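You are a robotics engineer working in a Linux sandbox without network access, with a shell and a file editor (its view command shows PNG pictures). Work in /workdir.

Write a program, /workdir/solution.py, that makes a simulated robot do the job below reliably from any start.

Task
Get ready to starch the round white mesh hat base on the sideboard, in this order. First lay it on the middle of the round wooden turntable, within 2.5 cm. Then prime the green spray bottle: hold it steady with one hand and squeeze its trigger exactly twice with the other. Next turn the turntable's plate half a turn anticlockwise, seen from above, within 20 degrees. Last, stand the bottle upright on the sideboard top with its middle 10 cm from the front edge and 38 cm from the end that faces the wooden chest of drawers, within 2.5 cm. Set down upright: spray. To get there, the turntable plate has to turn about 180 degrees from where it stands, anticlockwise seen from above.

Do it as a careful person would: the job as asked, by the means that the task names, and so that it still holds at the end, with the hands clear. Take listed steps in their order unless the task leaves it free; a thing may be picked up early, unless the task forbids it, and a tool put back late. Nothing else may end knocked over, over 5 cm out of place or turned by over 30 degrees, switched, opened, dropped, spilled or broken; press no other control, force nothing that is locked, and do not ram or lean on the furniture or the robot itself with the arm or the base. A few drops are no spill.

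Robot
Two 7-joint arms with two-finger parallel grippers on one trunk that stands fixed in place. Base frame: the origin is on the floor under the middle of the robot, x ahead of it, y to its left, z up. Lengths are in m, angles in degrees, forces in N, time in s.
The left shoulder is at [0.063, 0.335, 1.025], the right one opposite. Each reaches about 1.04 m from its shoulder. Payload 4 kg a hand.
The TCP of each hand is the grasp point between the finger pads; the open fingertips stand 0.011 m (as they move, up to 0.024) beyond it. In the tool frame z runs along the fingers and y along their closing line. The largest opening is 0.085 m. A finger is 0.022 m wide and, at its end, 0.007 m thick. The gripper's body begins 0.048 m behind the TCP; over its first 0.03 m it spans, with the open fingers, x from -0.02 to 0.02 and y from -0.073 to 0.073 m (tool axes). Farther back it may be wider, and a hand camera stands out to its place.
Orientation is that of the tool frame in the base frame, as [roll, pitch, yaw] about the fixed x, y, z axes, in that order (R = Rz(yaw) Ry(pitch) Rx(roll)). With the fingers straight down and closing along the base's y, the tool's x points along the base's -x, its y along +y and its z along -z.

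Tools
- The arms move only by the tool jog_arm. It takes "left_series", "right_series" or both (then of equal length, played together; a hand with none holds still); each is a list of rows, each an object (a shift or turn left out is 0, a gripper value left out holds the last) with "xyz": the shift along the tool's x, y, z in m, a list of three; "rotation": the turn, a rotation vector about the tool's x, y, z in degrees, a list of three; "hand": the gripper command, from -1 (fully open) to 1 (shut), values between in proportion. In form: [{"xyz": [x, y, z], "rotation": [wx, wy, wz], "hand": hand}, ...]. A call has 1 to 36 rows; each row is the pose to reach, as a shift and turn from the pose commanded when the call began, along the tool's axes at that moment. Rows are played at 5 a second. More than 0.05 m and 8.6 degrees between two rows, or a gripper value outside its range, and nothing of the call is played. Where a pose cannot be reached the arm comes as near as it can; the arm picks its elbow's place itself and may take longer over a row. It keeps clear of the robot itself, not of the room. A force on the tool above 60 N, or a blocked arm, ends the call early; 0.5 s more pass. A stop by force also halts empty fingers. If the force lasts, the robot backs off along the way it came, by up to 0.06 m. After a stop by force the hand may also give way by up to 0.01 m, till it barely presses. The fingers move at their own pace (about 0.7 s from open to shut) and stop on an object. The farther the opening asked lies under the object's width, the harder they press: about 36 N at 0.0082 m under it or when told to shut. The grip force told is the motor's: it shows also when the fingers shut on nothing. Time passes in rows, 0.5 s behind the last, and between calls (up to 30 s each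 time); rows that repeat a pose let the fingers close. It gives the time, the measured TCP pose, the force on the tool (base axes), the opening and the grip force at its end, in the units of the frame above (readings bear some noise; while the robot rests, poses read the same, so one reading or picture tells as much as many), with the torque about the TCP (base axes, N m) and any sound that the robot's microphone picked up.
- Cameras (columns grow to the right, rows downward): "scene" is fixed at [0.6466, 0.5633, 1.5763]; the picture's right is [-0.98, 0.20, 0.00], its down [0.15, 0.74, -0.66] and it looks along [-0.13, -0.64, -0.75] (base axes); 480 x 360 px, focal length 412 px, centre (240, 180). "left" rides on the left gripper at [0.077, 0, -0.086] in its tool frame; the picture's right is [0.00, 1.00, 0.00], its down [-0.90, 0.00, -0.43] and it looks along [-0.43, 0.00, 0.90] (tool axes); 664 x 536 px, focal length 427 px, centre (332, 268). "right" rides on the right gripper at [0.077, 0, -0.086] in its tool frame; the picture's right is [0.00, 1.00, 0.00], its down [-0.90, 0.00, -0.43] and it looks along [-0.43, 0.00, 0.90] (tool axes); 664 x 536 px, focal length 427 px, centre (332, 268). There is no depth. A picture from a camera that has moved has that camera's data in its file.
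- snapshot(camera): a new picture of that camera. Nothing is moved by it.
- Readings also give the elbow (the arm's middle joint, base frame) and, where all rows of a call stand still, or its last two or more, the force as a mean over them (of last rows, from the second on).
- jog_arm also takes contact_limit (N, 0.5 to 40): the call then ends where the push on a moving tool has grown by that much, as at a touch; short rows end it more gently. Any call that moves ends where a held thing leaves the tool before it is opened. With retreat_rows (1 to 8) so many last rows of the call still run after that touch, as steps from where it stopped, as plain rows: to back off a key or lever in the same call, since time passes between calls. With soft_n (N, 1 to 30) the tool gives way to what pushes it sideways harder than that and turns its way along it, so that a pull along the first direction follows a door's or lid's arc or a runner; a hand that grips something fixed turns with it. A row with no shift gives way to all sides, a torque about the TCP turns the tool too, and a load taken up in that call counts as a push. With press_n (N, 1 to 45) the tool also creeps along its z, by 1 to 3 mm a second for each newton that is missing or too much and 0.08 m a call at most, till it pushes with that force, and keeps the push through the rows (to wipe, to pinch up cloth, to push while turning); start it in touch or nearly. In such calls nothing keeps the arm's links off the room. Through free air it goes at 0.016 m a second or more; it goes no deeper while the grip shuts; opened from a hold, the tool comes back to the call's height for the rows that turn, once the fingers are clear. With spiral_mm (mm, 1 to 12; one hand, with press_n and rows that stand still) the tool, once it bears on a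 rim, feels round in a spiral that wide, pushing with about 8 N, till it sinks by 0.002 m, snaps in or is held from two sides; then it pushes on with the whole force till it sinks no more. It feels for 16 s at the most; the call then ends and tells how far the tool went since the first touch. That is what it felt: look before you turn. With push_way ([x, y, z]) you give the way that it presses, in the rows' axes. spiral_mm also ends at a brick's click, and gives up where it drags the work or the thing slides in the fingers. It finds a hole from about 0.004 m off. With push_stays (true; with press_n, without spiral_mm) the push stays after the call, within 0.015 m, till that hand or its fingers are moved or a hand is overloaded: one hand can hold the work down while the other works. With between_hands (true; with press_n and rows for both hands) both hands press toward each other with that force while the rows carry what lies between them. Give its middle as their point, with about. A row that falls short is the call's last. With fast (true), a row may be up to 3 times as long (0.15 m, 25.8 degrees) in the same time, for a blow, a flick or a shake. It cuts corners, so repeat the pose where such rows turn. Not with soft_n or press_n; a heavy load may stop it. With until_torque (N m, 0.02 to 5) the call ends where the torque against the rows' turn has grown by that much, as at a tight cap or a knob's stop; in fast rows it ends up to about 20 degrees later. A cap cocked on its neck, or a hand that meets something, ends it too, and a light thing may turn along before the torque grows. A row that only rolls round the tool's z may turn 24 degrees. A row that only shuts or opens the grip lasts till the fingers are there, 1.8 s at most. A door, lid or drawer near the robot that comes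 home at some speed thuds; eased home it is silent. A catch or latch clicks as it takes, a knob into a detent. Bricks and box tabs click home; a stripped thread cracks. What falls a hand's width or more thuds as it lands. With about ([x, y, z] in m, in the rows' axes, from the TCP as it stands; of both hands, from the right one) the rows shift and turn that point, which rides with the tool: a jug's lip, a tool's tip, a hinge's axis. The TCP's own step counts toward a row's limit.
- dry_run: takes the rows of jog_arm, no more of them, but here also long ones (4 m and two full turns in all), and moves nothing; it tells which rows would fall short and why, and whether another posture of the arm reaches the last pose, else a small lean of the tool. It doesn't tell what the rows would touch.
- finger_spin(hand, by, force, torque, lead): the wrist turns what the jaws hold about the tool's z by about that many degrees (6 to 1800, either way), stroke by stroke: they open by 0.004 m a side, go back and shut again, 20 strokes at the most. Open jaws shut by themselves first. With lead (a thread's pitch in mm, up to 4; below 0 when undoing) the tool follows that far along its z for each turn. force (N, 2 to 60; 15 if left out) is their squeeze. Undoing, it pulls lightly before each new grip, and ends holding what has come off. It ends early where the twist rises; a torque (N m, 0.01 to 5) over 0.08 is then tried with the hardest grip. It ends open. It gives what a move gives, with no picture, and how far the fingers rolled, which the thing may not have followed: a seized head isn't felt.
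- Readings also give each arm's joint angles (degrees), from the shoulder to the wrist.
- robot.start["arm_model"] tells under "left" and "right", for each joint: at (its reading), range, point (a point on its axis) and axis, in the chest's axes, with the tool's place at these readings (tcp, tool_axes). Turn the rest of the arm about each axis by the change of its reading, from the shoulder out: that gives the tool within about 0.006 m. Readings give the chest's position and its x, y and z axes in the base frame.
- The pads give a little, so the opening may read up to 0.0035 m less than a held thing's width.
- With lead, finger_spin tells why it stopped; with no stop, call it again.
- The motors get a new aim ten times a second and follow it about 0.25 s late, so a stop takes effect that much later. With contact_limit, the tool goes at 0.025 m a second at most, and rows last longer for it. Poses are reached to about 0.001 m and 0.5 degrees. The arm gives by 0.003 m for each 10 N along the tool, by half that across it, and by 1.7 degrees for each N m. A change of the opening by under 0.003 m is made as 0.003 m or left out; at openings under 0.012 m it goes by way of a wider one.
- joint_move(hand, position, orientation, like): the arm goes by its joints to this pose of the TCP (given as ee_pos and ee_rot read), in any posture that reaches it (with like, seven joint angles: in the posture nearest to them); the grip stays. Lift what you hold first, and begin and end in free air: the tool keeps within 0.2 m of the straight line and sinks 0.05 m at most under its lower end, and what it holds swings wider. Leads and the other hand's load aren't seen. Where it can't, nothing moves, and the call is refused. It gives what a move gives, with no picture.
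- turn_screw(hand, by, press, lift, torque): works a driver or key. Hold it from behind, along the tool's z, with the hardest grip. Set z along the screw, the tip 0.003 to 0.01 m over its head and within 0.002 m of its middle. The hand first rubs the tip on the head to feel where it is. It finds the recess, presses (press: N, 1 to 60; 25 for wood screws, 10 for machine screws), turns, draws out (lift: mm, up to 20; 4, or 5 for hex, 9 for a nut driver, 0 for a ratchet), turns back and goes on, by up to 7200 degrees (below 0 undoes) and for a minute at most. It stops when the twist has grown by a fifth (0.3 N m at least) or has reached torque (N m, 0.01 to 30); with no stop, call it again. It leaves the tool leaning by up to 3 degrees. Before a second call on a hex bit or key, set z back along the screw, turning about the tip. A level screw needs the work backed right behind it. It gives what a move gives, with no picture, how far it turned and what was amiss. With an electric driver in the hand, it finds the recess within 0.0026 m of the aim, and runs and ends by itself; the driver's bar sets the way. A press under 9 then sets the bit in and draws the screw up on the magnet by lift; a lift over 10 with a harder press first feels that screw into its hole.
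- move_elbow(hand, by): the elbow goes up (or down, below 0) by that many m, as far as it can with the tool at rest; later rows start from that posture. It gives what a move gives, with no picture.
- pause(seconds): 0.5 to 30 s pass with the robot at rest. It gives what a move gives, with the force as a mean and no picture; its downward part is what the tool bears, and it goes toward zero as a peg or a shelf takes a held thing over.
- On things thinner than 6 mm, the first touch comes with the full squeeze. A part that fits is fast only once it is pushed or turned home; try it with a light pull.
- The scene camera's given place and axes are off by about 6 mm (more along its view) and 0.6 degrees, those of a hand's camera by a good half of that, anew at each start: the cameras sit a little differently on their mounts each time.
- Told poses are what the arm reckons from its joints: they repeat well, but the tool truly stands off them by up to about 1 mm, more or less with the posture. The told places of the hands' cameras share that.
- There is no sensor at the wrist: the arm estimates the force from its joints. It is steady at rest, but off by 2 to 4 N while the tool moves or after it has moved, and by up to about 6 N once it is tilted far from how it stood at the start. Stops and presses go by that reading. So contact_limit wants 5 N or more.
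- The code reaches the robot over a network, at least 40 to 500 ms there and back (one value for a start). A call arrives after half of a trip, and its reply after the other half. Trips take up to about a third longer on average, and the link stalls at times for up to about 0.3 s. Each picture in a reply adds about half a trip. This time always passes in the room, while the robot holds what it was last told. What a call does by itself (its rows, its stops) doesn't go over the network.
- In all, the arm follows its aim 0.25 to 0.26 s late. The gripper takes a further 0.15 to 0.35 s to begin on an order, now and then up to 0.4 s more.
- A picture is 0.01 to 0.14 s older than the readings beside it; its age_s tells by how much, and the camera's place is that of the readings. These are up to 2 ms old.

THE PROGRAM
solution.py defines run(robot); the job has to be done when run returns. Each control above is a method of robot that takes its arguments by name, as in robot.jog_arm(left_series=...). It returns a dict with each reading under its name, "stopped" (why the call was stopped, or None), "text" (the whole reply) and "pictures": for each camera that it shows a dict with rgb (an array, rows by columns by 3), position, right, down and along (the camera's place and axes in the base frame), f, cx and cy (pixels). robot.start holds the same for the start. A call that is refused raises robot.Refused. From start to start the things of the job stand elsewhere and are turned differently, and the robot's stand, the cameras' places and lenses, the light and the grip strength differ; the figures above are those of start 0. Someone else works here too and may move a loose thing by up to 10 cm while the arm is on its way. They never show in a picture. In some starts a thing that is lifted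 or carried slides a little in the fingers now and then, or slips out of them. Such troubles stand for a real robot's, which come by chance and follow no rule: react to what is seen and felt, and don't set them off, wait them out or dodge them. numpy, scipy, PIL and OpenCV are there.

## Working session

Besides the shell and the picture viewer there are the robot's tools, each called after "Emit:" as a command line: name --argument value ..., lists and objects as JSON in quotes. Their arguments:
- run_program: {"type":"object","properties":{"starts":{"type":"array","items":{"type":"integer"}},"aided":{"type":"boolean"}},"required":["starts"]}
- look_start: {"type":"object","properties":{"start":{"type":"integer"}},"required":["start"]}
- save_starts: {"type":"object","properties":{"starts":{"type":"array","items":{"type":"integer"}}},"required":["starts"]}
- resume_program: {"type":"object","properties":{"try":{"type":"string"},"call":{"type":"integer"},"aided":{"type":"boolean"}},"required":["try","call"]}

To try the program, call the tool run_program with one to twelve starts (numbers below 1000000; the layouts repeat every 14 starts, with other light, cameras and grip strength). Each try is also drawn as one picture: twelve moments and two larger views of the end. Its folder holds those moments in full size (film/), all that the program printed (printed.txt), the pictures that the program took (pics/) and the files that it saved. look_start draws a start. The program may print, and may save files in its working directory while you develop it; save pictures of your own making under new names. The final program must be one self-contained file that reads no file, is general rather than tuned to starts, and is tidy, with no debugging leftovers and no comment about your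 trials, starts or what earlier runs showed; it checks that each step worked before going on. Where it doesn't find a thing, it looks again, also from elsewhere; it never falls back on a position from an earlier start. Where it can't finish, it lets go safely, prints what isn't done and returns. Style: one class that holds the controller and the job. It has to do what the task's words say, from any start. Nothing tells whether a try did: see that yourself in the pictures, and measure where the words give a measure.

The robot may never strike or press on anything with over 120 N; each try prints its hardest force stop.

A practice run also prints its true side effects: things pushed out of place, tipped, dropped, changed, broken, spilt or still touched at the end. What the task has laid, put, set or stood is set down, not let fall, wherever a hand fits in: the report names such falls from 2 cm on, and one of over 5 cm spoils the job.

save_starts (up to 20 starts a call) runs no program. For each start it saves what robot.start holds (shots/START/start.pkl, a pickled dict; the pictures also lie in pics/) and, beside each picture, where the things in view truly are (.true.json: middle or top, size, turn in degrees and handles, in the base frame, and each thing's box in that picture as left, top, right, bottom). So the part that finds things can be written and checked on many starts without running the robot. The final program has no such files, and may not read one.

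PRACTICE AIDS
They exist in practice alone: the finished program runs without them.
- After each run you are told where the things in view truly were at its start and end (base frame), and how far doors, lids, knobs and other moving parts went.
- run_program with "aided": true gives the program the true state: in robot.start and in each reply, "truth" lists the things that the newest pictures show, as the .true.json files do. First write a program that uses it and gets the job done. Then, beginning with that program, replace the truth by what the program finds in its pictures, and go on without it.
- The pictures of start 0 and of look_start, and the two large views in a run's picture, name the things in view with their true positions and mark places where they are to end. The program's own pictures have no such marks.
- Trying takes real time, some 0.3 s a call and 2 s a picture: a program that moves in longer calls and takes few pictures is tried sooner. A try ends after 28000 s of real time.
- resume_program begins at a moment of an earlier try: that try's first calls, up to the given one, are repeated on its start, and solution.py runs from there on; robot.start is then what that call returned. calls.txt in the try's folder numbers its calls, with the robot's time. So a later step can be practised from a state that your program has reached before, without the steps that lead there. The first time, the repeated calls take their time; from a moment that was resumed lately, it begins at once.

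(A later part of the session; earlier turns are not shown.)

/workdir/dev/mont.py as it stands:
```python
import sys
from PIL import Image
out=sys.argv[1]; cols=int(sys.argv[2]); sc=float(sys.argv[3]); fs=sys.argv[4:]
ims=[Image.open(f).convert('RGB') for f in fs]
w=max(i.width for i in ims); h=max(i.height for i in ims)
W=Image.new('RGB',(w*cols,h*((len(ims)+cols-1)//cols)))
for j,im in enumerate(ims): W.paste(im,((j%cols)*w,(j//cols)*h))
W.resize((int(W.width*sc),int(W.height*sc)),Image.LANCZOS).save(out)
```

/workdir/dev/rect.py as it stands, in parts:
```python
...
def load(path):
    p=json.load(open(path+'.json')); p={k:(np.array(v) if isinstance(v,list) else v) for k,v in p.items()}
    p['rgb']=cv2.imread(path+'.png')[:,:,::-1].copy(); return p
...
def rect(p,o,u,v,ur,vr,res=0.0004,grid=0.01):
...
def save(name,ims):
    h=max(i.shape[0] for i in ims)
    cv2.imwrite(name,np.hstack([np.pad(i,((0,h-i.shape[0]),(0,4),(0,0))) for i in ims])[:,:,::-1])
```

```bash
cd /workdir; cut -c1-260 runs/003_start7/printed.txt | head -12; head -5 runs/003_start7/calls.txt; ls runs/003_start7/pics/*.png
```

```text
left t 2.6 err 0.0066 [0.4197, 0.2165, 1.1944] F [-0.7, 0.0, 0.7] gap 0.0851 0.0 q [-27.2, 39.4, -106.9, 67.5, 43.2, 117.2, 175.5] None
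right t 2.6 err 0.0006 [0.4199, -0.2201, 1.1994] F [-1.0, -0.4, 0.6] gap 0.0851 0.0 q [24.6, 9.4, 10.3, 68.0, -1.9, 102.8, 105.0] None
left t 3.4 err 0.1696 [0.417, 0.2198, 1.1926] F [-0.7, -0.2, 1.0] gap 0.0851 0.1 q [-27.4, 39.3, -106.6, 68.0, 43.0, 117.6, 175.4] None
   TEXT time: 3.4 | left_ee_pos: [0.417, 0.2198, 1.1926] | left_ee_rot: [-179.9, -0.3, 124.0] | left_wrist_force: [-0.7, -0.2, 1.0] | left_moment: [0.03, -0.27, 0.07] | left_finger_gap: 0.0851 | left_gripper_force: 0.1 | left_joint angles: [-27.4, 39.3, -106.6
right t 3.4 err 0.1843 [0.4004, -0.1937, 1.1907] F [0.5, -1.7, -1.4] gap 0.0851 0.0 q [23.9, 8.6, 9.6, 71.0, -7.9, 102.1, 104.0] None
   TEXT time: 3.4 | left_ee_pos: [0.417, 0.2198, 1.1926] | left_ee_rot: [-179.9, -0.3, 124.0] | left_wrist_force: [-0.7, -0.2, 1.0] | left_moment: [0.03, -0.27, 0.07] | left_finger_gap: 0.0851 | left_gripper_force: 0.1 | left_joint angles: [-27.4, 39.3, -106.6
left t 9.8 err 0.0014 [0.6005, 0.2013, 1.1001] F [-1.9, 4.1, -2.8] gap 0.0851 0.0 q [-59.0, 44.3, -78.1, 99.0, -11.3, 32.3, 68.5] None
right t 9.8 err 0.0020 [0.6199, -0.1486, 0.9986] F [-0.7, -0.6, 0.1] gap 0.0851 0.0 q [30.8, 42.6, 30.6, 55.9, -20.5, 86.2, -5.7] None
left t 11.9 err 0.0012 [0.6202, 0.1512, 1.0798] F [-1.9, 4.0, -4.1] gap 0.0851 0.1 q [-43.7, 91.7, -90.6, 77.3, -10.1, 56.7, 96.6] None
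right t 15.2 err 0.0013 [0.6201, -0.1489, 0.9994] F [0.8, 0.0, 0.1] gap 0.0851 0.1 q [22.2, 41.0, 10.6, 55.3, -7.4, 84.3, 76.8] None
right t 17.4 err 0.0018 [0.6199, -0.1488, 0.9987] F [0.2, -0.1, 1.1] gap 0.0 18.4 q [22.3, 41.0, 10.6, 55.5, -7.4, 84.2, 76.7] None
right t 22.8 err 0.0015 [0.62, -0.1491, 0.9988] F [0.3, -0.3, -0.5] gap 0.0 18.4 q [31.4, 42.5, 31.8, 56.3, -21.3, 86.0, -5.3] None
1 2.6 s jog_arm
2 3.4 s jog_arm
3 3.6 s snapshot
4 3.9 s snapshot
5 4.2 s snapshot
runs/003_start7/pics/000_left.png
runs/003_start7/pics/000_right.png
runs/003_start7/pics/000_scene.png
runs/003_start7/pics/003_left.png
runs/003_start7/pics/004_right.png
runs/003_start7/pics/005_scene.png
runs/003_start7/pics/009_left.png
runs/003_start7/pics/012_left.png
runs/003_start7/pics/015_left.png
runs/003_start7/pics/016_right.png
runs/003_start7/pics/020_left.png
runs/003_start7/pics/024_left.png
runs/003_start7/pics/028_left.png
```

```bash
cd /workdir/dev; cat > t1.py <<'E'
from rect import *
P='../runs/003_start7/pics/'
o=[0.62,-0.149,0.999]
ims=[rect(load(P+n),o,[1,0,0],[0,0,1],(-0.13,0.13) if n in('009_left',) else (-0.09,0.09),(-0.04,0.3),0.0005) for n in['009_left','012_left','020_left','024_left']]
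save('m.png',ims)
E
python3 t1.py
```

```text
(no output)
```

View /workdir/dev/m.png

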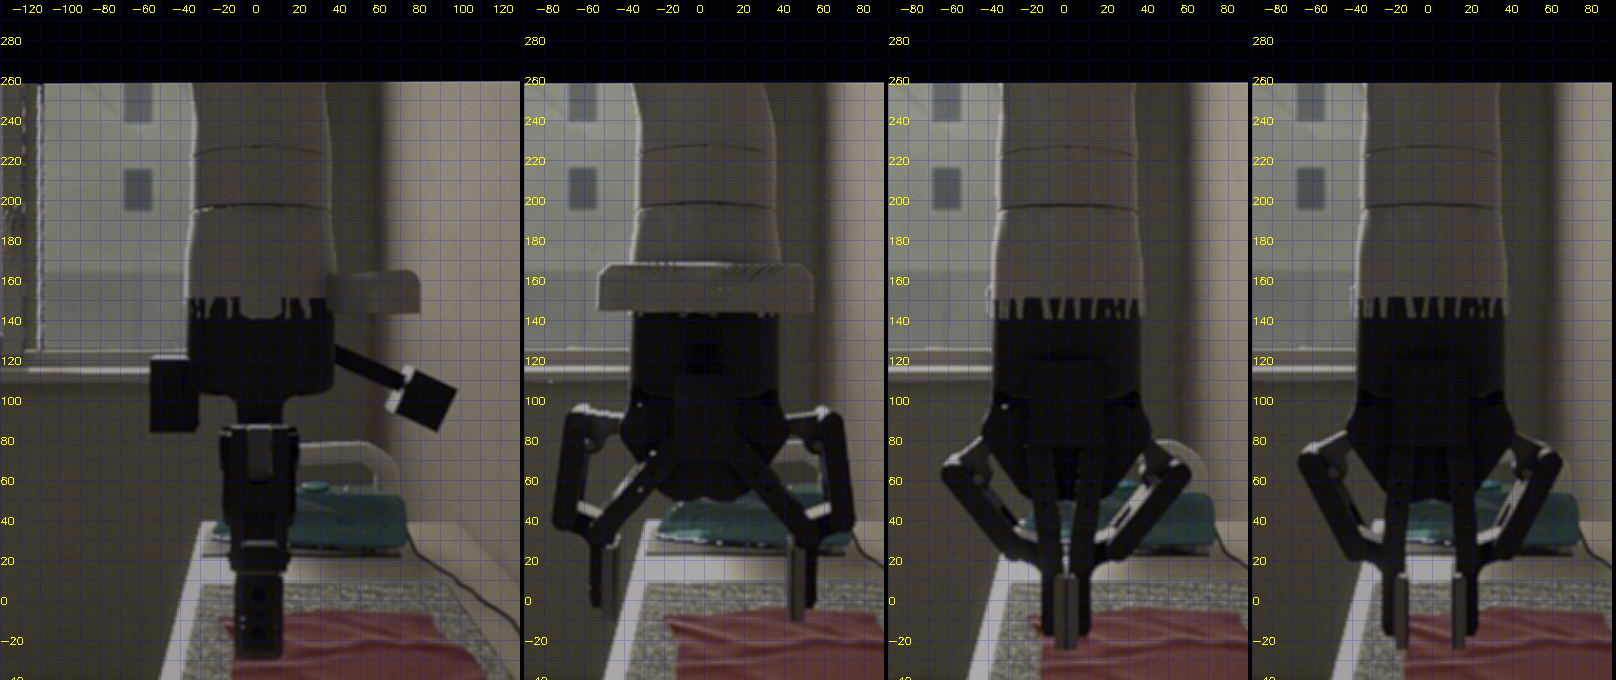

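```bash
cd /workdir; cat > dev/base2.py <<'E'
import numpy as np, pickle
from scipy.spatial.transform import Rotation as Rot
A=np.array
def Rz(a): return Rot.from_euler('z',a,degrees=True).as_matrix()
def att(v):
    return Rot.from_rotvec([v[4],-v[3],0],degrees=True).as_matrix()@Rz(v[5])@np.diag([1.,-1,-1])
def pose(p,heading=0,pitch=0,spin=0):
    return A([*p,pitch*np.cos(np.radians(heading)),pitch*np.sin(np.radians(heading)),spin],float)
def tip(gap): return 0.011+0.013*np.sqrt(max(0,1-(gap/0.085)**2))
class B:
    def __init__(s,robot):
        s.r=robot; s.last=robot.start; s.cmd={'left':A([0,0,0,0,0,-180.]),'right':A([0,0,0,0,0,180.])}; s.shots=[]
        for h in s.cmd: s.sync(h)
    def sync(s,h):
        R=Rot.from_euler('xyz',s.last[h+'_ee_rot'],degrees=True).as_matrix(); z=R[:,2]
        pitch=np.degrees(np.arccos(np.clip(-z[2],-1,1))); v=pose(s.last[h+'_ee_pos'],np.degrees(np.arctan2(z[1],z[0])),pitch,0)
        x=att(v).T@R[:,0]; sp=np.degrees(np.arctan2(-x[1],x[0])); o=s.cmd[h][5]
        v[5]=o+(sp-o+180)%360-180; s.cmd[h]=v
    def rows(s,h,poses,gap=None):
        p0=s.cmd[h][:3]; R0=att(s.cmd[h]); out=[]
        for i,v in enumerate(poses):
            d={'xyz':(R0.T@(v[:3]-p0)).tolist(),'rotation':Rot.from_matrix(R0.T@att(v)).as_rotvec(degrees=True).tolist()}
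            if gap is not None: d['hand']=float(np.clip(1-2*(gap if np.isscalar(gap) else gap[i])/0.0853,-1,1))
            out.append(d)
        return out
    def move(s,goals,step=0.04,gap={},n=1,**kw):
        for h,v in goals.items():
            d=v-s.cmd[h]; n=max(n,int(np.ceil(np.linalg.norm(d[:3])/step)),int(np.ceil(np.linalg.norm(d[3:])/7.5)))
        return s.play({h:[s.cmd[h]+(v-s.cmd[h])*k/n for k in range(1,n+1)] for h,v in goals.items()},gap,**kw)
    def play(s,paths,gap={},**kw):
        n=len(next(iter(paths.values())))
        for a in range(0,n,22):
            s.last=s.r.jog_arm(**{h+'_series':s.rows(h,P[a:a+22],gap.get(h) if gap.get(h) is None or np.isscalar(gap.get(h)) else gap[h][a:a+22]) for h,P in paths.items()},**kw)
            bad=False
            for h,P in paths.items():
                s.cmd[h]=P[a:a+22][-1].copy()
                e=A(s.last[h+'_ee_pos'])-s.cmd[h][:3]
                print(h[0],'t%.1f'%s.last['time'],'e',np.round(e*1000,1).tolist(),s.last[h+'_ee_pos'],'F',s.last[h+'_wrist_force'],'g',s.last[h+'_finger_gap'],s.last[h+'_gripper_force'],'q',np.round(s.last[h+'_joint angles']).astype(int).tolist(),s.last['stopped'] or '')
                if s.last['stopped'] or np.linalg.norm(e)>0.012: s.sync(h); bad=True
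            ex={k:v for k,v in s.last.items() if k not in s.r.start and 'allow' not in k}
            if ex: print('   EXTRA',ex)
            if bad: break
        return s.last
    def grip(s,**g): return s.play({h:[s.cmd[h]]*2 for h in g},g)
    def snap(s,c,tag=''):
        r=s.r.snapshot(camera=c); p=r['pictures'][c]
        s.T.update({t['name']:t for t in r.get('truth',[])}); return r
    T={}
E
cat dev/base2.py > solution.py; cat >> solution.py <<'E'
def run(robot):
    b=B(robot); b.T.update({t['name']:t for t in robot.start['truth']})
    b.move({'left':pose([0.45,0.25,1.2],0,0,-90),'right':pose([0.45,-0.25,1.2],0,0,90)})
    b.move({'left':pose([0.58,0.2,1.17],0,30,0),'right':pose([0.58,-0.18,1.17],0,30,0)})
    b.snap('left');b.snap('right')
    H=A(b.T['buckram hat base']['centre']); H[2]=0.8; T=A(b.T['turntable']['top']); gap=0.028
    def pair(c,r,phi=0,pitch=20,lean=15):
        out={}
        for h,sg in(('left',1),('right',-1)):
            v=A([0,0,0,pitch,-sg*lean,sg*90.]); R=att(v)
            corner=R@A([-0.011,0,tip(gap)])
            v[:3]=c+A([0,sg*r,0.014])-corner; out[h]=v
        return out
    b.move(pair(H+[0,0,0.15],0.075),gap={'left':gap,'right':gap})
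    b.snap('left');b.snap('right'); H=A(b.T['buckram hat base']['centre']); H[2]=0.8
    b.move(pair(H,0.075),step=0.02)
    b.snap('scene')
    for r in(0.062,0.060,0.059,0.058,0.057,0.056):
        b.move(pair(H,r),step=0.003)
    b.snap('left');b.snap('scene'); print(b.T['buckram hat base'])
    b.move(pair(H+[0,0,0.047],r),step=0.01)
    b.snap('left'); print(b.T['buckram hat base'])
    b.move(pair(T+[0,0,0.013],r),step=0.015)
    b.snap('left'); b.snap('scene'); print(b.T['buckram hat base'])
    b.move(pair(T+[0,0,0.001],r),step=0.004)
    b.move(pair(T+[0,0,0.001],0.072),step=0.004)
    b.move(pair(T+[0,0,0.12],0.08))
    b.snap('left');print(b.T['buckram hat base'])
    b.move({'left':pose([0.5,0.25,1.15],0,30,0),'right':pose([0.58,-0.18,1.17],0,30,0)},gap={'left':0.085,'right':0.085})
    b.snap('right'); S=A(b.T['starch spray']['centre'])+[0.0095,0,0]; S[2]=0.8
    b.move({'right':pose(S+[-0.05,0,0.29],0,38,0)})
    b.snap('right'); S=A(b.T['starch spray']['centre'])+[0.0095,0,0]; S[2]=0.8
    b.move({'right':pose(S+[0,0,0.214],0,38,0)},step=0.02)
    b.grip(right=0.04); b.grip(right=0); b.snap('right'); print(b.T['starch spray'])
    b.move({'right':pose(S+[0,0,0.226],0,38,0)},step=0.004)
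    W=T+[-0.06,-0.275,0]; W[2]=0.8; yaw=25
    b.move({'right':pose(W+[0,0,0.226],yaw,38,yaw)},step=0.01);b.snap('right'); print(b.T['starch spray'])
    b.move({'right':pose(W+[0,0,0.214],yaw,38,yaw)},step=0.003)
    b.snap('right'); print(b.T['starch spray'])
    def L(x,y,z=0.162): return pose(W+Rz(yaw)@A([x,y,z]),yaw-90,85,yaw-90)
    b.move({'left':L(-0.015,0.14,0.25)})
    b.move({'left':L(-0.015,0.1)}); b.snap('left')
    b.move({'left':L(-0.015,0.0)},step=0.015); b.snap('left'); b.snap('scene')
    for g in (0.07,0.066,0.062,0.058,0.054,0.050,0.046,0.042):
        b.move({'left':L(0.017-min(g,0.064)/2,0.0)},gap={'left':g},n=2); b.snap('left'); print(b.last['right_wrist_force'],b.T['spray starch bottle trigger']['now'],b.T['starch spray']['centre'],b.T['starch spray']['tilt'])
    b.move({'left':L(-0.015,0.0)},gap={'left':0.085},n=4);b.snap('left');print(b.T['spray starch bottle trigger']['now'],b.T['starch spray'])
    b.move({'left':L(-0.015,0.1)},step=0.02)
    b.move({'left':L(-0.015,0.14,0.25)})
    def K(a,z=0.858): 
        return pose(T+Rz(a)@A([-0.095,0,z-T[2]]),-10,10+a/180*20,35+a/180*110)
    b.move({'left':K(0,0.96)},gap={'left':0.05}); b.snap('left')
    b.move({'left':K(0,0.866)},step=0.02); b.snap('left')
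    b.grip(left=0); b.grip(left=b.last['left_finger_gap']+0.006)
    b.play({'left':[K(a,0.866) for a in range(6,181,6)]}); b.snap('left'); print(b.T['turntable plate'],b.T['turntable'])
    b.grip(left=0.05); b.move({'left':K(180,0.96)}); b.snap('left'); print(b.T['turntable plate'])
E
```

```text
(no output)
```

Emit:
run_program --starts '[0]' --aided true

```text
start 0: the program ran to its end; ended at 104 s after 77 calls; force stops 0; side effects: starch is still touched; picture: runs/004_start0/film.png
truly, at the start (base frame, m): buckram hat base middle [0.626, 0.004, 0.814], turned 175.0 degrees; turntable top [0.75, 0.19, 0.834], turned -90.0 degrees; starch spray middle [0.794, -0.246, 0.912], turned 0.0 degrees; spray starch bottle trigger middle [0.763, -0.246, 0.98], turned to -0.0 degrees (shut 0.0, open 20.0); turntable plate middle [0.749, 0.19, 0.827], turned to 0.0 degrees (shut 0.0, open 360.0); sideboard top top [0.788, -0.35, 0.8], turned -90.0 degrees; timer dial middle [0.67, -0.2, 0.848], turned to 0.0 degrees (shut 0.0, open 355.0); kitchen timer middle [0.67, -0.2, 0.817], turned -90.0 degrees; wooden jar lid middle [0.849, -0.03, 0.967], turned -90.0 degrees
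truly, at the end (base frame, m): buckram hat base middle [0.626, 0.004, 0.814], turned 175.0 degrees; turntable top [0.75, 0.19, 0.834], turned 90.0 degrees; starch spray middle [0.681, -0.089, 0.912], turned 25.0 degrees; spray starch bottle trigger middle [0.653, -0.102, 0.98], turned to -0.0 degrees (shut 0.0, open 20.0); turntable plate middle [0.751, 0.19, 0.827], turned to 179.9 degrees (shut 0.0, open 360.0); wooden jar lid middle [0.849, -0.03, 0.967], turned -90.0 degrees; timer dial middle [0.67, -0.2, 0.848], turned to 0.0 degrees (shut 0.0, open 355.0); notions jar middle [0.849, -0.03, 0.882], turned -90.0 degrees; lining cloth middle [0.753, -0.474, 0.819], its own corners [[0.636, -0.335, 0.82], [0.628, -0.589, 0.821], [0.853, -0.604, 0.819], [0.861, -0.349, 0.819]], 100% lying open; iron plug middle [0.987, -0.42, 1.0], turned -90.0 degrees
truly, parts that move: spray starch bottle trigger turns from 0 (shut) to 20 (open) degrees: -0 at the start, -0 to 20 on the way, -0 at the end; turntable plate turns from 0 (shut) to 360 (open) degrees: 0 at the start, 0 to 179.9 on the way, 179.9 at the end; timer dial turns from 0 (shut) to 355 (open) degrees: 0 at the start, 0 to 0 on the way, 0 at the end; top sideboard drawer slides from 0 (shut) to 308 (open) mm: 0 at the start, 0 to 0 on the way, 0 at the end; left sideboard door turns from 0 (shut) to 108 (open) degrees: 0 at the start, 0 to 0 on the way, 0 at the end
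] g 0.0523 21.2 q [19, 56, 5, 93, -126, 69, 153] 
[6.6, -0.2, -3.6] 20.0 [0.684, -0.09, 0.913] 0
l t77.1 e [-3.7, -1.8, -1.0] [0.6827, -0.0885, 0.961] F [-5.2, 2.9, -1.6] g 0.0523 35.0 q [19, 56, 5, 93, -126, 69, 153] 
[7.9, 1.0, -4.2] 20.0 [0.684, -0.09, 0.913] 0
l t79.0 e [0.3, 0.3, -0.0] [0.6767, -0.091, 0.962] F [3.4, 2.5, -2.7] g 0.0845 0.0 q [19, 56, 5, 94, -126, 69, 153] 
-0.0 {'name': 'starch spray', 'centre': [0.681, -0.089, 0.912], 'size': [0.099, 0.052, 0.225], 'yaw': 25.0, 'tilt': 0, 'foot_top_z': [0.8, 1.025]}
l t81.1 e [-0.3, -0.2, -0.4] [0.6338, -0.0009, 0.9616] F [3.3, 1.9, -1.4] g 0.0845 0.0 q [12, 52, 8, 107, -120, 79, 159] 
l t82.4 e [0.1, 0.4, 0.0] [0.6173, 0.0359, 1.05] F [1.2, 2.2, -1.6] g 0.0845 0.1 q [9, 40, 10, 110, -113, 78, 150] 
l t86.9 e [0.1, -0.5, 0.1] [0.6551, 0.1895, 0.9601] F [1.5, -0.5, 0.2] g 0.0497 0.0 q [38, 44, 50, 71, -36, 70, -25] 
l t89.2 e [-0.1, 0.3, -0.6] [0.6549, 0.1903, 0.8654] F [0.8, -0.1, -0.5] g 0.0497 0.0 q [38, 49, 47, 79, -41, 58, -20] 
l t91.2 e [-0.4, 0.0, -0.2] [0.6546, 0.19, 0.8658] F [-1.0, 0.0, -0.6] g 0.0175 35.7 q [38, 49, 47, 79, -41, 58, -20] 
   EXTRA {'left_mean force': [-0.07, 0.0, -0.43], 'right_mean force': [0.7, -0.25, -2.26]}
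l t92.7 e [0.1, 0.1, -0.2] [0.6551, 0.1901, 0.8658] F [0.9, -0.2, -0.8] g 0.0228 0.0 q [38, 50, 47, 79, -41, 58, -20] 
   EXTRA {'left_mean force': [0.47, -0.13, -0.7], 'right_mean force': [0.68, -0.24, -2.25]}
l t97.8 e [0.4, -0.4, -0.3] [0.814, 0.119, 0.8657] F [1.4, 0.2, -0.7] g 0.0233 0.0 q [36, 66, 60, 52, -61, 60, -106] 
l t100.1 e [0.0, 0.3, 0.2] [0.845, 0.1903, 0.8662] F [0.1, -1.1, -1.0] g 0.0228 0.0 q [32, 66, 60, 57, -69, 54, -123] 
{'name': 'turntable plate', 'centre': [0.751, 0.19, 0.827], 'handles': [[0.846, 0.19, 0.858]], 'moves': 'turns', 'axis': [0.0, 0.0, 1.0], 'pivot': [0.75, 0.19, 0.827], 'now': 179.9, 'shut_open': [0.0, 360.0]} {'name': 'turntable', 'top': [0.75, 0.19, 0.834], 'size': [0.13, 0.13], 'yaw': 90.0}
l t102.2 e [0.1, 0.3, -0.1] [0.8451, 0.1903, 0.8659] F [0.3, -1.2, -1.1] g 0.0499 0.1 q [32, 66, 60, 57, -69, 54, -123] 
   EXTRA {'left_mean force': [0.3, -1.12, -1.04], 'right_mean force': [1.59, -0.32, -2.14]}
l t103.8 e [0.1, 0.1, -0.3] [0.8451, 0.1901, 0.9597] F [1.2, -0.1, -0.7] g 0.0499 0.0 q [30, 61, 64, 49, -64, 64, -130] 
{'name': 'turntable plate', 'centre': [0.751, 0.19, 0.827], 'handles': [[0.846, 0.19, 0.858]], 'moves': 'turns', 'axis': [0.0, 0.0, 1.0], 'pivot': [0.75, 0.19, 0.827], 'now': 179.9, 'shut_open': [0.0, 360.0]}
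```

```bash
cd /workdir; cut -c1-200 runs/004_start0/printed.txt | grep -v EXTRA | head -82; ls runs/004_start0/pics/*.png | xargs -n1 basename | tr '\n' ' '
```

```text
l t3.1 e [0.2, 0.7, 0.2] [0.4502, 0.2507, 1.2002] F [0.5, -1.5, -1.6] g 0.0852 0.1 q [21, 13, 15, 64, -4, 104, 82] 
r t3.1 e [0.2, 0.3, 0.6] [0.4502, -0.2497, 1.2006] F [1.2, 0.7, -0.6] g 0.0852 0.0 q [-5, 14, -23, 63, 6, 104, 73] 
l t6.4 e [0.1, 0.6, -0.4] [0.5801, 0.2006, 1.1696] F [1.2, 0.3, 0.2] g 0.0852 0.0 q [39, 10, 25, 81, 3, 61, -16] 
r t6.4 e [0.1, 0.5, -0.4] [0.5801, -0.1795, 1.1696] F [-0.5, 0.2, 0.4] g 0.0852 0.1 q [13, 11, -12, 79, 16, 63, -28] 
l t10.6 e [-0.2, -0.3, -0.5] [0.6184, 0.0952, 0.9818] F [1.8, -0.5, -1.1] g 0.0281 0.1 q [38, 29, 30, 88, -33, 46, -85] 
r t10.6 e [-0.1, -0.4, 0.3] [0.6185, -0.0879, 0.9826] F [0.3, -0.7, 0.8] g 0.0276 0.0 q [20, 28, 0, 87, -10, 41, -103] 
l t13.6 e [0.4, -0.4, 0.3] [0.619, 0.0951, 0.8326] F [1.3, 0.5, -0.6] g 0.0281 0.0 q [30, 41, 17, 99, -48, 25, -68] 
r t13.6 e [0.3, -0.2, -0.3] [0.6189, -0.0877, 0.832] F [0.7, 0.5, 0.9] g 0.0276 0.0 q [17, 40, -4, 98, -14, 19, -97] 
l t15.6 e [-0.0, 0.3, -0.5] [0.6186, 0.0828, 0.8318] F [0.9, 1.1, -0.9] g 0.0281 0.1 q [32, 41, 18, 98, -48, 25, -69] 
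r t15.6 e [-0.1, 0.4, -0.0] [0.6185, -0.0741, 0.8323] F [0.0, 0.4, 1.7] g 0.0276 0.2 q [19, 41, -4, 97, -11, 19, -101] 
l t16.5 e [0.2, 0.1, -0.2] [0.6188, 0.0806, 0.8321] F [0.4, 0.9, -0.9] g 0.0281 0.0 q [32, 41, 18, 98, -48, 25, -70] 
r t16.5 e [0.5, -0.1, 0.1] [0.6191, -0.0726, 0.8324] F [0.2, 0.8, 1.0] g 0.0276 0.1 q [19, 41, -4, 96, -11, 19, -101] 
l t17.4 e [0.2, -0.1, -0.2] [0.6188, 0.0794, 0.8321] F [0.5, 0.4, -1.0] g 0.0281 0.1 q [32, 41, 18, 98, -48, 25, -70] 
r t17.4 e [0.5, -0.1, -0.0] [0.6191, -0.0716, 0.8323] F [1.6, 0.8, 0.4] g 0.0276 0.0 q [19, 41, -4, 96, -11, 19, -101] 
l t18.3 e [-0.1, -0.0, -0.4] [0.6185, 0.0785, 0.8319] F [1.2, 0.3, -1.0] g 0.0281 0.0 q [32, 41, 18, 98, -48, 25, -70] 
r t18.3 e [0.7, -0.2, -0.1] [0.6193, -0.0707, 0.8322] F [1.6, 0.5, 0.3] g 0.0276 0.0 q [19, 41, -4, 96, -12, 19, -102] 
l t19.3 e [-0.4, 0.1, -0.4] [0.6182, 0.0776, 0.8319] F [0.8, 0.4, -0.9] g 0.0281 0.0 q [33, 41, 18, 98, -48, 25, -70] 
r t19.3 e [-0.2, -0.1, -0.4] [0.6184, -0.0696, 0.8319] F [2.3, -0.3, 1.4] g 0.0276 0.0 q [19, 41, -4, 96, -12, 19, -102] 
l t20.2 e [0.4, 0.4, -0.4] [0.619, 0.0769, 0.8319] F [0.8, 1.1, -1.0] g 0.0281 0.1 q [33, 41, 18, 97, -48, 25, -70] 
r t20.2 e [0.3, -0.9, -0.2] [0.6189, -0.0694, 0.8321] F [2.1, -1.3, 0.9] g 0.0276 0.0 q [20, 41, -4, 96, -12, 19, -102] 
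{'name': 'buckram hat base', 'centre': [0.626, 0.004, 0.815], 'size': [0.12, 0.12, 0.029], 'yaw': 175.0, 'tilt': 0, 'foot_top_z': [0.8, 0.829]}
l t22.6 e [-0.0, 0.1, -0.2] [0.6186, 0.0766, 0.8791] F [1.4, 0.0, 0.1] g 0.0281 0.1 q [36, 37, 24, 95, -43, 32, -76] 
r t22.6 e [0.5, 0.3, -0.0] [0.6191, -0.0682, 0.8793] F [1.9, 0.1, -0.4] g 0.0276 0.1 q [21, 36, -2, 94, -11, 26, -103] 
{'name': 'buckram hat base', 'centre': [0.626, 0.004, 0.814], 'size': [0.12, 0.12, 0.029], 'yaw': 175.0, 'tilt': 0, 'foot_top_z': [0.8, 0.829]}
l t26.6 e [0.1, -0.0, -0.5] [0.7427, 0.2625, 0.8788] F [1.2, 1.2, -0.9] g 0.0281 0.0 q [10, 47, 21, 74, -43, 48, -62] 
r t26.6 e [-0.1, 0.0, -0.7] [0.7425, 0.1175, 0.8786] F [0.7, 0.7, -0.1] g 0.0276 0.0 q [35, 63, 8, 37, -10, 56, -119] 
{'name': 'buckram hat base', 'centre': [0.626, 0.004, 0.814], 'size': [0.12, 0.12, 0.029], 'yaw': 175.0, 'tilt': 0, 'foot_top_z': [0.8, 0.829]}
l t28.8 e [0.2, -0.1, -0.1] [0.7428, 0.2624, 0.8672] F [1.9, 0.8, 0.3] g 0.0281 0.0 q [10, 48, 21, 74, -44, 47, -61] 
r t28.8 e [0.2, 0.3, 0.4] [0.7428, 0.1178, 0.8677] F [0.3, 0.6, -0.5] g 0.0276 0.0 q [35, 64, 8, 38, -10, 54, -118] 
l t30.6 e [0.2, -0.2, -0.5] [0.7428, 0.2783, 0.8668] F [1.0, 0.8, -0.8] g 0.0281 0.0 q [8, 48, 20, 74, -44, 48, -59] 
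r t30.6 e [0.4, 0.1, 0.4] [0.743, 0.1016, 0.8677] F [1.0, -0.3, 0.1] g 0.0276 0.2 q [34, 62, 7, 42, -11, 52, -117] 
l t32.6 e [-0.2, 0.3, 0.2] [0.7424, 0.2868, 0.9865] F [2.0, 0.0, -0.7] g 0.0281 0.0 q [9, 42, 26, 64, -39, 63, -68] 
r t32.6 e [-0.6, 0.0, -0.5] [0.742, 0.0935, 0.9858] F [0.5, 0.0, 0.3] g 0.0276 0.0 q [32, 58, 8, 28, -10, 69, -118] 
{'name': 'buckram hat base', 'centre': [0.626, 0.004, 0.814], 'size': [0.12, 0.12, 0.029], 'yaw': 175.0, 'tilt': 0, 'foot_top_z': [0.8, 0.829]}
l t37.1 e [0.3, 0.0, -0.2] [0.5003, 0.25, 1.1498] F [1.1, 0.3, -0.5] g 0.0852 0.0 q [31, -3, 15, 98, 10, 56, -20] 
r t37.1 e [0.9, 0.0, -0.7] [0.5809, -0.18, 1.1693] F [1.3, 0.7, 1.1] g 0.0847 0.2 q [19, 11, -4, 79, 14, 63, -26] 
r t40.1 e [-0.2, 0.6, 0.6] [0.7533, -0.2454, 1.0906] F [0.5, 0.2, 0.5] g 0.0847 0.0 q [8, 29, -2, 72, 11, 42, -15] 
r t42.2 e [0.1, 0.4, 0.1] [0.8036, -0.2456, 1.0141] F [-0.3, -0.2, 0.8] g 0.0847 0.1 q [8, 38, -2, 70, 11, 35, -16] 
r t43.9 e [-0.3, 0.5, 0.4] [0.8032, -0.2455, 1.0144] F [0.0, 0.2, 0.2] g 0.0396 0.0 q [8, 38, -2, 70, 11, 35, -16] 
r t45.4 e [-0.3, 0.3, 0.4] [0.8032, -0.2457, 1.0144] F [-0.1, 0.1, 0.2] g 0.024 35.9 q [8, 38, -2, 70, 11, 35, -16] 
{'name': 'starch spray', 'centre': [0.794, -0.246, 0.912], 'size': [0.099, 0.052, 0.225], 'yaw': 0.0, 'tilt': 0, 'foot_top_z': [0.8, 1.025]}
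r t47.2 e [-0.8, 0.3, 0.0] [0.8027, -0.2457, 1.026] F [-0.1, 0.6, -4.1] g 0.024 35.7 q [8, 38, -2, 68, 11, 37, -15] 
r t51.9 e [-0.2, -0.3, 0.3] [0.6898, -0.0853, 1.0263] F [1.1, -0.3, -5.4] g 0.024 36.1 q [10, 29, -15, 85, 9, 29, -2] 
{'name': 'starch spray', 'centre': [0.681, -0.089, 0.924], 'size': [0.099, 0.052, 0.225], 'yaw': 25.0, 'tilt': 0, 'foot_top_z': [0.812, 1.037]}
r t54.1 e [-0.4, 0.9, 0.5] [0.6896, -0.0841, 1.0145] F [1.0, 0.0, -4.4] g 0.024 36.1 q [11, 30, -14, 87, 10, 27, -3] 
{'name': 'starch spray', 'centre': [0.681, -0.089, 0.913], 'size': [0.099, 0.052, 0.225], 'yaw': 25.0, 'tilt': 0, 'foot_top_z': [0.8, 1.025]}
l t58.7 e [0.9, 0.4, -0.4] [0.6181, 0.0359, 1.0496] F [3.0, 1.1, -2.1] g 0.0852 0.1 q [8, 40, 9, 110, -113, 77, 150] 
l t60.0 e [0.6, -0.1, -0.5] [0.6347, -0.0008, 0.9615] F [2.4, 2.1, -2.0] g 0.0852 0.1 q [12, 53, 8, 107, -120, 79, 159] 
l t62.5 e [0.6, -0.3, -0.1] [0.677, -0.0916, 0.9619] F [1.7, 1.9, -1.7] g 0.0852 0.2 q [19, 56, 5, 94, -126, 69, 153] 
l t64.6 e [0.3, -0.1, -0.7] [0.6767, -0.0914, 0.9613] F [2.7, 2.3, -1.7] g 0.0703 0.1 q [19, 56, 5, 94, -126, 69, 153] 
[1.0, -0.1, -3.0] -0.0 [0.682, -0.089, 0.912] 0
l t66.2 e [0.5, 0.1, 0.4] [0.6769, -0.0912, 0.9624] F [2.6, 2.1, -1.8] g 0.0665 0.0 q [19, 56, 5, 94, -126, 69, 153] 
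[0.9, -0.2, -2.9] -0.0 [0.682, -0.089, 0.912] 0
l t68.1 e [-0.9, -0.5, 0.3] [0.6764, -0.0914, 0.9623] F [-0.1, 1.7, -1.4] g 0.0629 1.5 q [19, 56, 5, 94, -126, 69, 153] 
[2.8, 0.1, -2.1] -0.0 [0.682, -0.089, 0.913] 0
l t70.0 e [-0.3, 0.5, -0.6] [0.6788, -0.0896, 0.9614] F [-0.6, 2.0, -1.5] g 0.0569 8.8 q [19, 56, 5, 94, -126, 69, 153] 
[4.0, -0.4, -2.9] 11.9 [0.682, -0.09, 0.912] 0
l t72.2 e [-1.7, -0.2, -0.9] [0.6792, -0.0894, 0.9611] F [-1.3, 2.5, -2.0] g 0.0559 8.1 q [19, 56, 5, 94, -126, 69, 154] 
[4.1, 0.1, -2.6] 17.1 [0.682, -0.09, 0.912] 0
l t74.2 e [-1.5, -0.0, -1.1] [0.6812, -0.0884, 0.9609] F [-2.5, 3.3, -2.3] g 0.0523 16.9 q [19, 56, 5, 93, -126, 69, 153] 
[5.6, 1.2, -3.0] 20.0 [0.683, -0.09, 0.912] 0
l t75.6 e [-2.7, -1.0, -1.0] [0.6819, -0.0885, 0.961] F [-3.8, 4.1, -1.6] g 0.0523 21.2 q [19, 56, 5, 93, -126, 69, 153] 
[6.6, -0.2, -3.6] 20.0 [0.684, -0.09, 0.913] 0
l t77.1 e [-3.7, -1.8, -1.0] [0.6827, -0.0885, 0.961] F [-5.2, 2.9, -1.6] g 0.0523 35.0 q [19, 56, 5, 93, -126, 69, 153] 
[7.9, 1.0, -4.2] 20.0 [0.684, -0.09, 0.913] 0
l t79.0 e [0.3, 0.3, -0.0] [0.6767, -0.091, 0.962] F [3.4, 2.5, -2.7] g 0.0845 0.0 q [19, 56, 5, 94, -126, 69, 153] 
-0.0 {'name': 'starch spray', 'centre': [0.681, -0.089, 0.912], 'size': [0.099, 0.052, 0.225], 'yaw': 25.0, 'tilt': 0, 'foot_top_z': [0.8, 1.025]}
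l t81.1 e [-0.3, -0.2, -0.4] [0.6338, -0.0009, 0.9616] F [3.3, 1.9, -1.4] g 0.0845 0.0 q [12, 52, 8, 107, -120, 79, 159] 
l t82.4 e [0.1, 0.4, 0.0] [0.6173, 0.0359, 1.05] F [1.2, 2.2, -1.6] g 0.0845 0.1 q [9, 40, 10, 110, -113, 78, 150] 
l t86.9 e [0.1, -0.5, 0.1] [0.6551, 0.1895, 0.9601] F [1.5, -0.5, 0.2] g 0.0497 0.0 q [38, 44, 50, 71, -36, 70, -25] 
l t89.2 e [-0.1, 0.3, -0.6] [0.6549, 0.1903, 0.8654] F [0.8, -0.1, -0.5] g 0.0497 0.0 q [38, 49, 47, 79, -41, 58, -20] 
l t91.2 e [-0.4, 0.0, -0.2] [0.6546, 0.19, 0.8658] F [-1.0, 0.0, -0.6] g 0.0175 35.7 q [38, 49, 47, 79, -41, 58, -20] 
l t92.7 e [0.1, 0.1, -0.2] [0.6551, 0.1901, 0.8658] F [0.9, -0.2, -0.8] g 0.0228 0.0 q [38, 50, 47, 79, -41, 58, -20] 
l t97.8 e [0.4, -0.4, -0.3] [0.814, 0.119, 0.8657] F [1.4, 0.2, -0.7] g 0.0233 0.0 q [36, 66, 60, 52, -61, 60, -106] 
l t100.1 e [0.0, 0.3, 0.2] [0.845, 0.1903, 0.8662] F [0.1, -1.1, -1.0] g 0.0228 0.0 q [32, 66, 60, 57, -69, 54, -123] 
{'name': 'turntable plate', 'centre': [0.751, 0.19, 0.827], 'handles': [[0.846, 0.19, 0.858]], 'moves': 'turns', 'axis': [0.0, 0.0, 1.0], 'pivot': [0.75, 0.19, 0.827], 'now': 179.9, 'shut_open': [0.0,
l t102.2 e [0.1, 0.3, -0.1] [0.8451, 0.1903, 0.8659] F [0.3, -1.2, -1.1] g 0.0499 0.1 q [32, 66, 60, 57, -69, 54, -123] 
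l t103.8 e [0.1, 0.1, -0.3] [0.8451, 0.1901, 0.9597] F [1.2, -0.1, -0.7] g 0.0499 0.0 q [30, 61, 64, 49, -64, 64, -130] 
{'name': 'turntable plate', 'centre': [0.751, 0.19, 0.827], 'handles': [[0.846, 0.19, 0.858]], 'moves': 'turns', 'axis': [0.0, 0.0, 1.0], 'pivot': [0.75, 0.19, 0.827], 'now': 179.9, 'shut_open': [0.0,
000_left.png 000_right.png 000_scene.png 004_left.png 005_right.png 007_left.png 008_right.png 011_scene.png 019_left.png 020_scene.png 022_left.png 025_left.png 026_scene.png 031_left.png 033_right.png 036_right.png 041_right.png 045_right.png 047_right.png 051_left.png 053_left.png 054_scene.png 056_left.png 058_left.png 061_left.png 063_left.png 065_left.png 068_left.png 070_left.png 072_left.png 074_left.png 080_left.png 082_left.png 089_left.png 093_left.png 
```

```bash
cd /workdir; P=runs/004_start0/pics; python3 dev/mont.py dev/m.png 3 0.75 $P/004_left.png $P/005_right.png $P/019_left.png $P/045_right.png $P/053_left.png $P/080_left.png
```

```text
(no output)
```

View /workdir/dev/m.png

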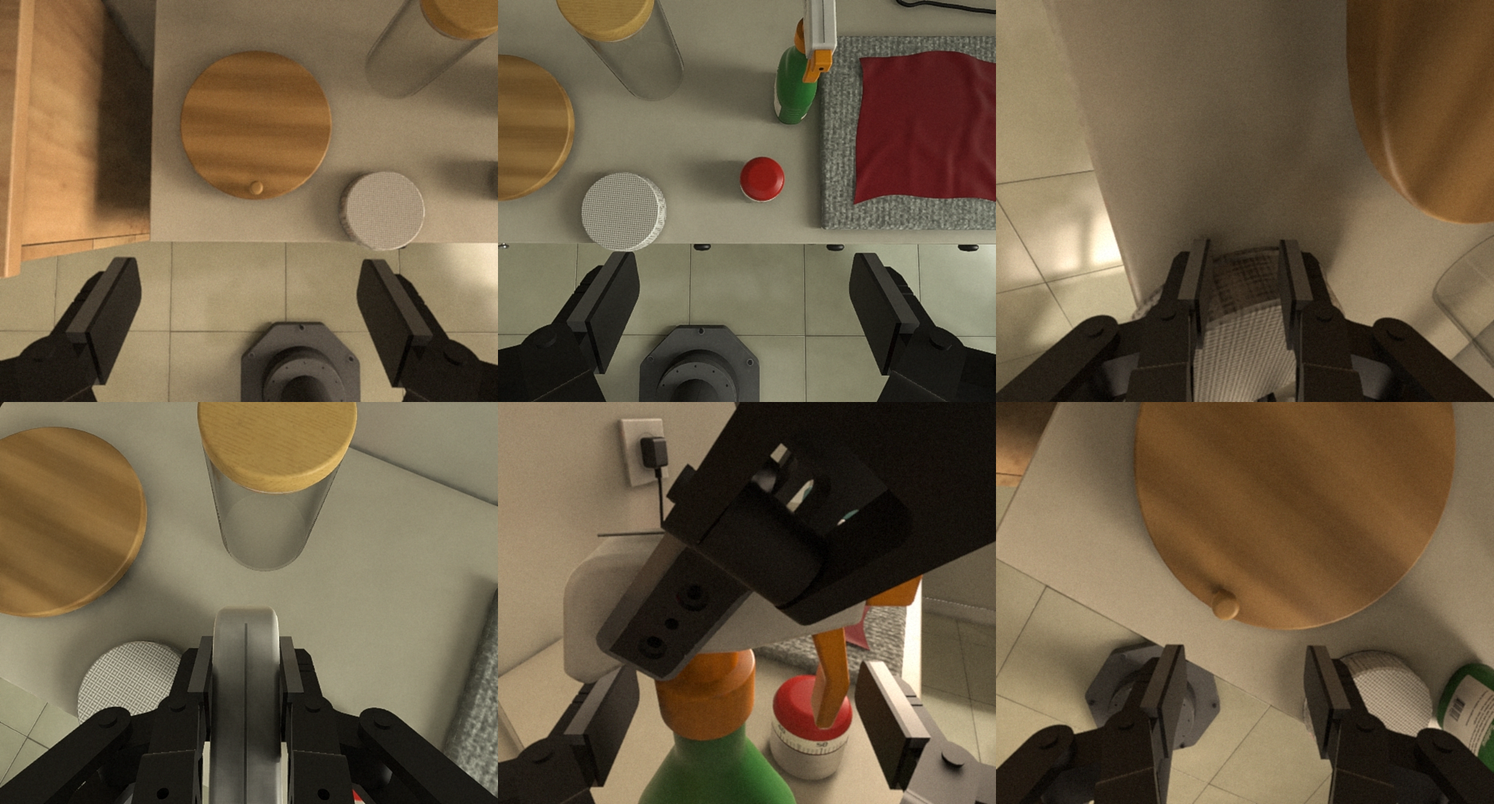

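```bash
cd /workdir; cat dev/base2.py > solution.py; cat >> solution.py <<'E'
def run(robot):
    b=B(robot); b.T.update({t['name']:t for t in robot.start['truth']})
    b.move({'left':pose([0.45,0.25,1.2],0,0,-90),'right':pose([0.45,-0.25,1.2],0,0,90)})
    b.move({'left':pose([0.58,0.2,1.17],0,30,0),'right':pose([0.58,-0.18,1.17],0,30,0)})
    b.snap('left');b.snap('right')
    H=A(b.T['buckram hat base']['centre']); H[2]=0.8; T=A(b.T['turntable']['top']); gap=0.028
    def pair(c,r,phi=0,pitch=20,lean=15):
        out={}
        for h,sg in(('left',1),('right',-1)):
            v=A([0,0,0,pitch,-sg*lean,sg*90.]); R=att(v)
            corner=R@A([-0.011,0,tip(gap)])
            v[:3]=c+A([0,sg*r,0.014])-corner; out[h]=v
        return out
    b.move(pair(H+[0,0,0.15],0.075),gap={'left':gap,'right':gap})
    b.snap('left');b.snap('right'); H=A(b.T['buckram hat base']['centre']); H[2]=0.8
    b.move(pair(H,0.075),step=0.02)
    for r in(0.058,0.056,0.055,0.054,0.053,0.052):
        b.move(pair(H,r),step=0.003); p=robot.pause(seconds=0.5); print(r,p['left_mean force'] if 'left_mean force' in p else p['left_wrist_force'],p['right_wrist_force'])
    b.snap('left');b.snap('scene'); print(b.T['buckram hat base'])
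    b.move(pair(H+[0,0,0.047],r),step=0.01)
    b.snap('left'); print(b.T['buckram hat base'])
    b.move(pair(T+[0,0,0.013],r),step=0.015)
    b.snap('left'); b.snap('scene'); print(b.T['buckram hat base'])
    b.move(pair(T+[0,0,0.001],r),step=0.004)
    b.move(pair(T+[0,0,0.001],0.072),step=0.004)
    b.move(pair(T+[0,0,0.12],0.08))
    b.snap('left');print(b.T['buckram hat base'])
E
```

```text
(no output)
```

Emit:
run_program --starts '[0]' --aided true

```text
start 0: the program ran to its end; ended at 40 s after 31 calls; force stops 0; side effects: none; picture: runs/005_start0/film.png
truly, at the start (base frame, m): buckram hat base middle [0.626, 0.004, 0.814], turned 175.0 degrees; turntable top [0.75, 0.19, 0.834], turned -90.0 degrees; starch spray middle [0.794, -0.246, 0.912], turned 0.0 degrees; spray starch bottle trigger middle [0.763, -0.246, 0.98], turned to -0.0 degrees (shut 0.0, open 20.0); turntable plate middle [0.749, 0.19, 0.827], turned to 0.0 degrees (shut 0.0, open 360.0); sideboard top top [0.788, -0.35, 0.8], turned -90.0 degrees; timer dial middle [0.67, -0.2, 0.848], turned to 0.0 degrees (shut 0.0, open 355.0); kitchen timer middle [0.67, -0.2, 0.817], turned -90.0 degrees; wooden jar lid middle [0.849, -0.03, 0.967], turned -90.0 degrees
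truly, at the end (base frame, m): buckram hat base middle [0.75, 0.19, 0.848], turned 175.0 degrees; turntable top [0.75, 0.19, 0.834], turned -90.0 degrees; starch spray middle [0.794, -0.246, 0.912], turned 0.0 degrees; spray starch bottle trigger middle [0.763, -0.246, 0.98], turned to -0.0 degrees (shut 0.0, open 20.0); turntable plate middle [0.749, 0.19, 0.827], turned to 0.0 degrees (shut 0.0, open 360.0); wooden jar lid middle [0.849, -0.03, 0.967], turned -90.0 degrees; notions jar middle [0.849, -0.03, 0.882], turned -90.0 degrees; timer dial middle [0.67, -0.2, 0.848], turned to 0.0 degrees (shut 0.0, open 355.0); kitchen timer middle [0.67, -0.2, 0.817], turned -90.0 degrees
truly, parts that move: spray starch bottle trigger turns from 0 (shut) to 20 (open) degrees: -0 at the start, -0 to -0 on the way, -0 at the end; turntable plate turns from 0 (shut) to 360 (open) degrees: 0 at the start, 0 to 0.1 on the way, 0 at the end; timer dial turns from 0 (shut) to 355 (open) degrees: 0 at the start, 0 to 0 on the way, 0 at the end; top sideboard drawer slides from 0 (shut) to 308 (open) mm: 0 at the start, 0 to 0 on the way, 0 at the end; left sideboard door turns from 0 (shut) to 108 (open) degrees: 0 at the start, 0 to 0 on the way, 0 at the end
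 -47, 25, -72] 
r t22.0 e [0.5, -0.9, 0.3] [0.6191, -0.0674, 0.8326] F [1.1, -0.9, 0.7] g 0.0276 0.1 q [20, 41, -3, 96, -12, 20, -101] 
0.054 [1.45, 2.67, -0.79] [1.1, 0.3, 0.6]
l t24.2 e [0.4, 0.8, -0.1] [0.619, 0.0743, 0.8322] F [1.3, 3.8, 0.2] g 0.0281 0.1 q [33, 41, 18, 97, -47, 25, -72] 
r t24.2 e [0.5, -0.5, 0.3] [0.6191, -0.066, 0.8326] F [0.5, -1.6, 0.6] g 0.0276 0.0 q [20, 41, -3, 96, -12, 20, -101] 
0.053 [1.13, 3.4, -0.24] [0.7, -0.5, 0.7]
l t26.4 e [0.2, 1.1, 0.2] [0.6188, 0.0736, 0.8325] F [1.2, 4.0, -0.2] g 0.0281 0.0 q [33, 41, 18, 97, -47, 25, -72] 
r t26.4 e [1.0, -0.8, 0.4] [0.6196, -0.0653, 0.8327] F [1.3, -1.9, 0.7] g 0.0276 0.0 q [20, 41, -3, 96, -12, 20, -101] 
0.052 [1.14, 3.66, -0.24] [1.2, -1.2, 0.9]
{'name': 'buckram hat base', 'centre': [0.625, 0.004, 0.815], 'size': [0.12, 0.12, 0.029], 'yaw': 176.0, 'tilt': 0, 'foot_top_z': [0.8, 0.83]}
l t30.0 e [-0.3, 0.4, -0.1] [0.6183, 0.0729, 0.8792] F [0.8, 3.2, -0.5] g 0.0281 0.1 q [37, 38, 25, 95, -43, 32, -77] 
r t30.0 e [-0.2, -0.5, 0.5] [0.6184, -0.065, 0.8798] F [1.0, -3.0, 0.4] g 0.0276 0.1 q [22, 37, -1, 94, -12, 26, -102] 
{'name': 'buckram hat base', 'centre': [0.625, 0.004, 0.861], 'size': [0.12, 0.12, 0.029], 'yaw': 175.0, 'tilt': 2, 'foot_top_z': [0.844, 0.878]}
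l t34.0 e [0.7, 0.8, -0.2] [0.7433, 0.2593, 0.8791] F [0.9, 2.0, -1.3] g 0.0281 0.1 q [10, 47, 22, 74, -44, 48, -62] 
r t34.0 e [0.4, -0.2, 0.3] [0.743, 0.1213, 0.8796] F [0.7, -0.7, -0.1] g 0.0276 0.2 q [35, 64, 8, 35, -11, 57, -119] 
{'name': 'buckram hat base', 'centre': [0.751, 0.19, 0.858], 'size': [0.12, 0.12, 0.029], 'yaw': 175.0, 'tilt': 10, 'foot_top_z': [0.833, 0.884]}
l t36.1 e [0.3, 0.4, -0.4] [0.7429, 0.2589, 0.8669] F [2.5, 2.2, 0.0] g 0.0281 0.1 q [10, 48, 21, 75, -44, 47, -61] 
r t36.1 e [-0.2, -0.1, -0.2] [0.7424, 0.1214, 0.8671] F [1.3, -1.3, 1.4] g 0.0276 0.1 q [35, 64, 8, 37, -11, 55, -118] 
l t38.1 e [0.1, -0.3, -0.3] [0.7427, 0.2782, 0.867] F [2.4, -0.4, 0.1] g 0.0281 0.1 q [8, 48, 21, 74, -44, 48, -59] 
r t38.1 e [0.1, -0.3, 0.6] [0.7427, 0.1012, 0.8679] F [0.3, 0.4, -0.2] g 0.0276 0.1 q [34, 62, 8, 42, -12, 52, -116] 
l t39.5 e [-0.1, 1.2, -0.5] [0.7425, 0.2877, 0.9858] F [0.7, -0.8, -1.0] g 0.0281 0.0 q [8, 42, 25, 64, -38, 62, -68] 
r t39.5 e [-0.0, -0.1, -0.2] [0.7426, 0.0934, 0.9861] F [1.3, -0.8, 1.4] g 0.0276 0.0 q [33, 59, 9, 27, -11, 70, -118] 
{'name': 'buckram hat base', 'centre': [0.75, 0.19, 0.848], 'size': [0.12, 0.12, 0.029], 'yaw': 175.0, 'tilt': 0, 'foot_top_z': [0.834, 0.863]}
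```

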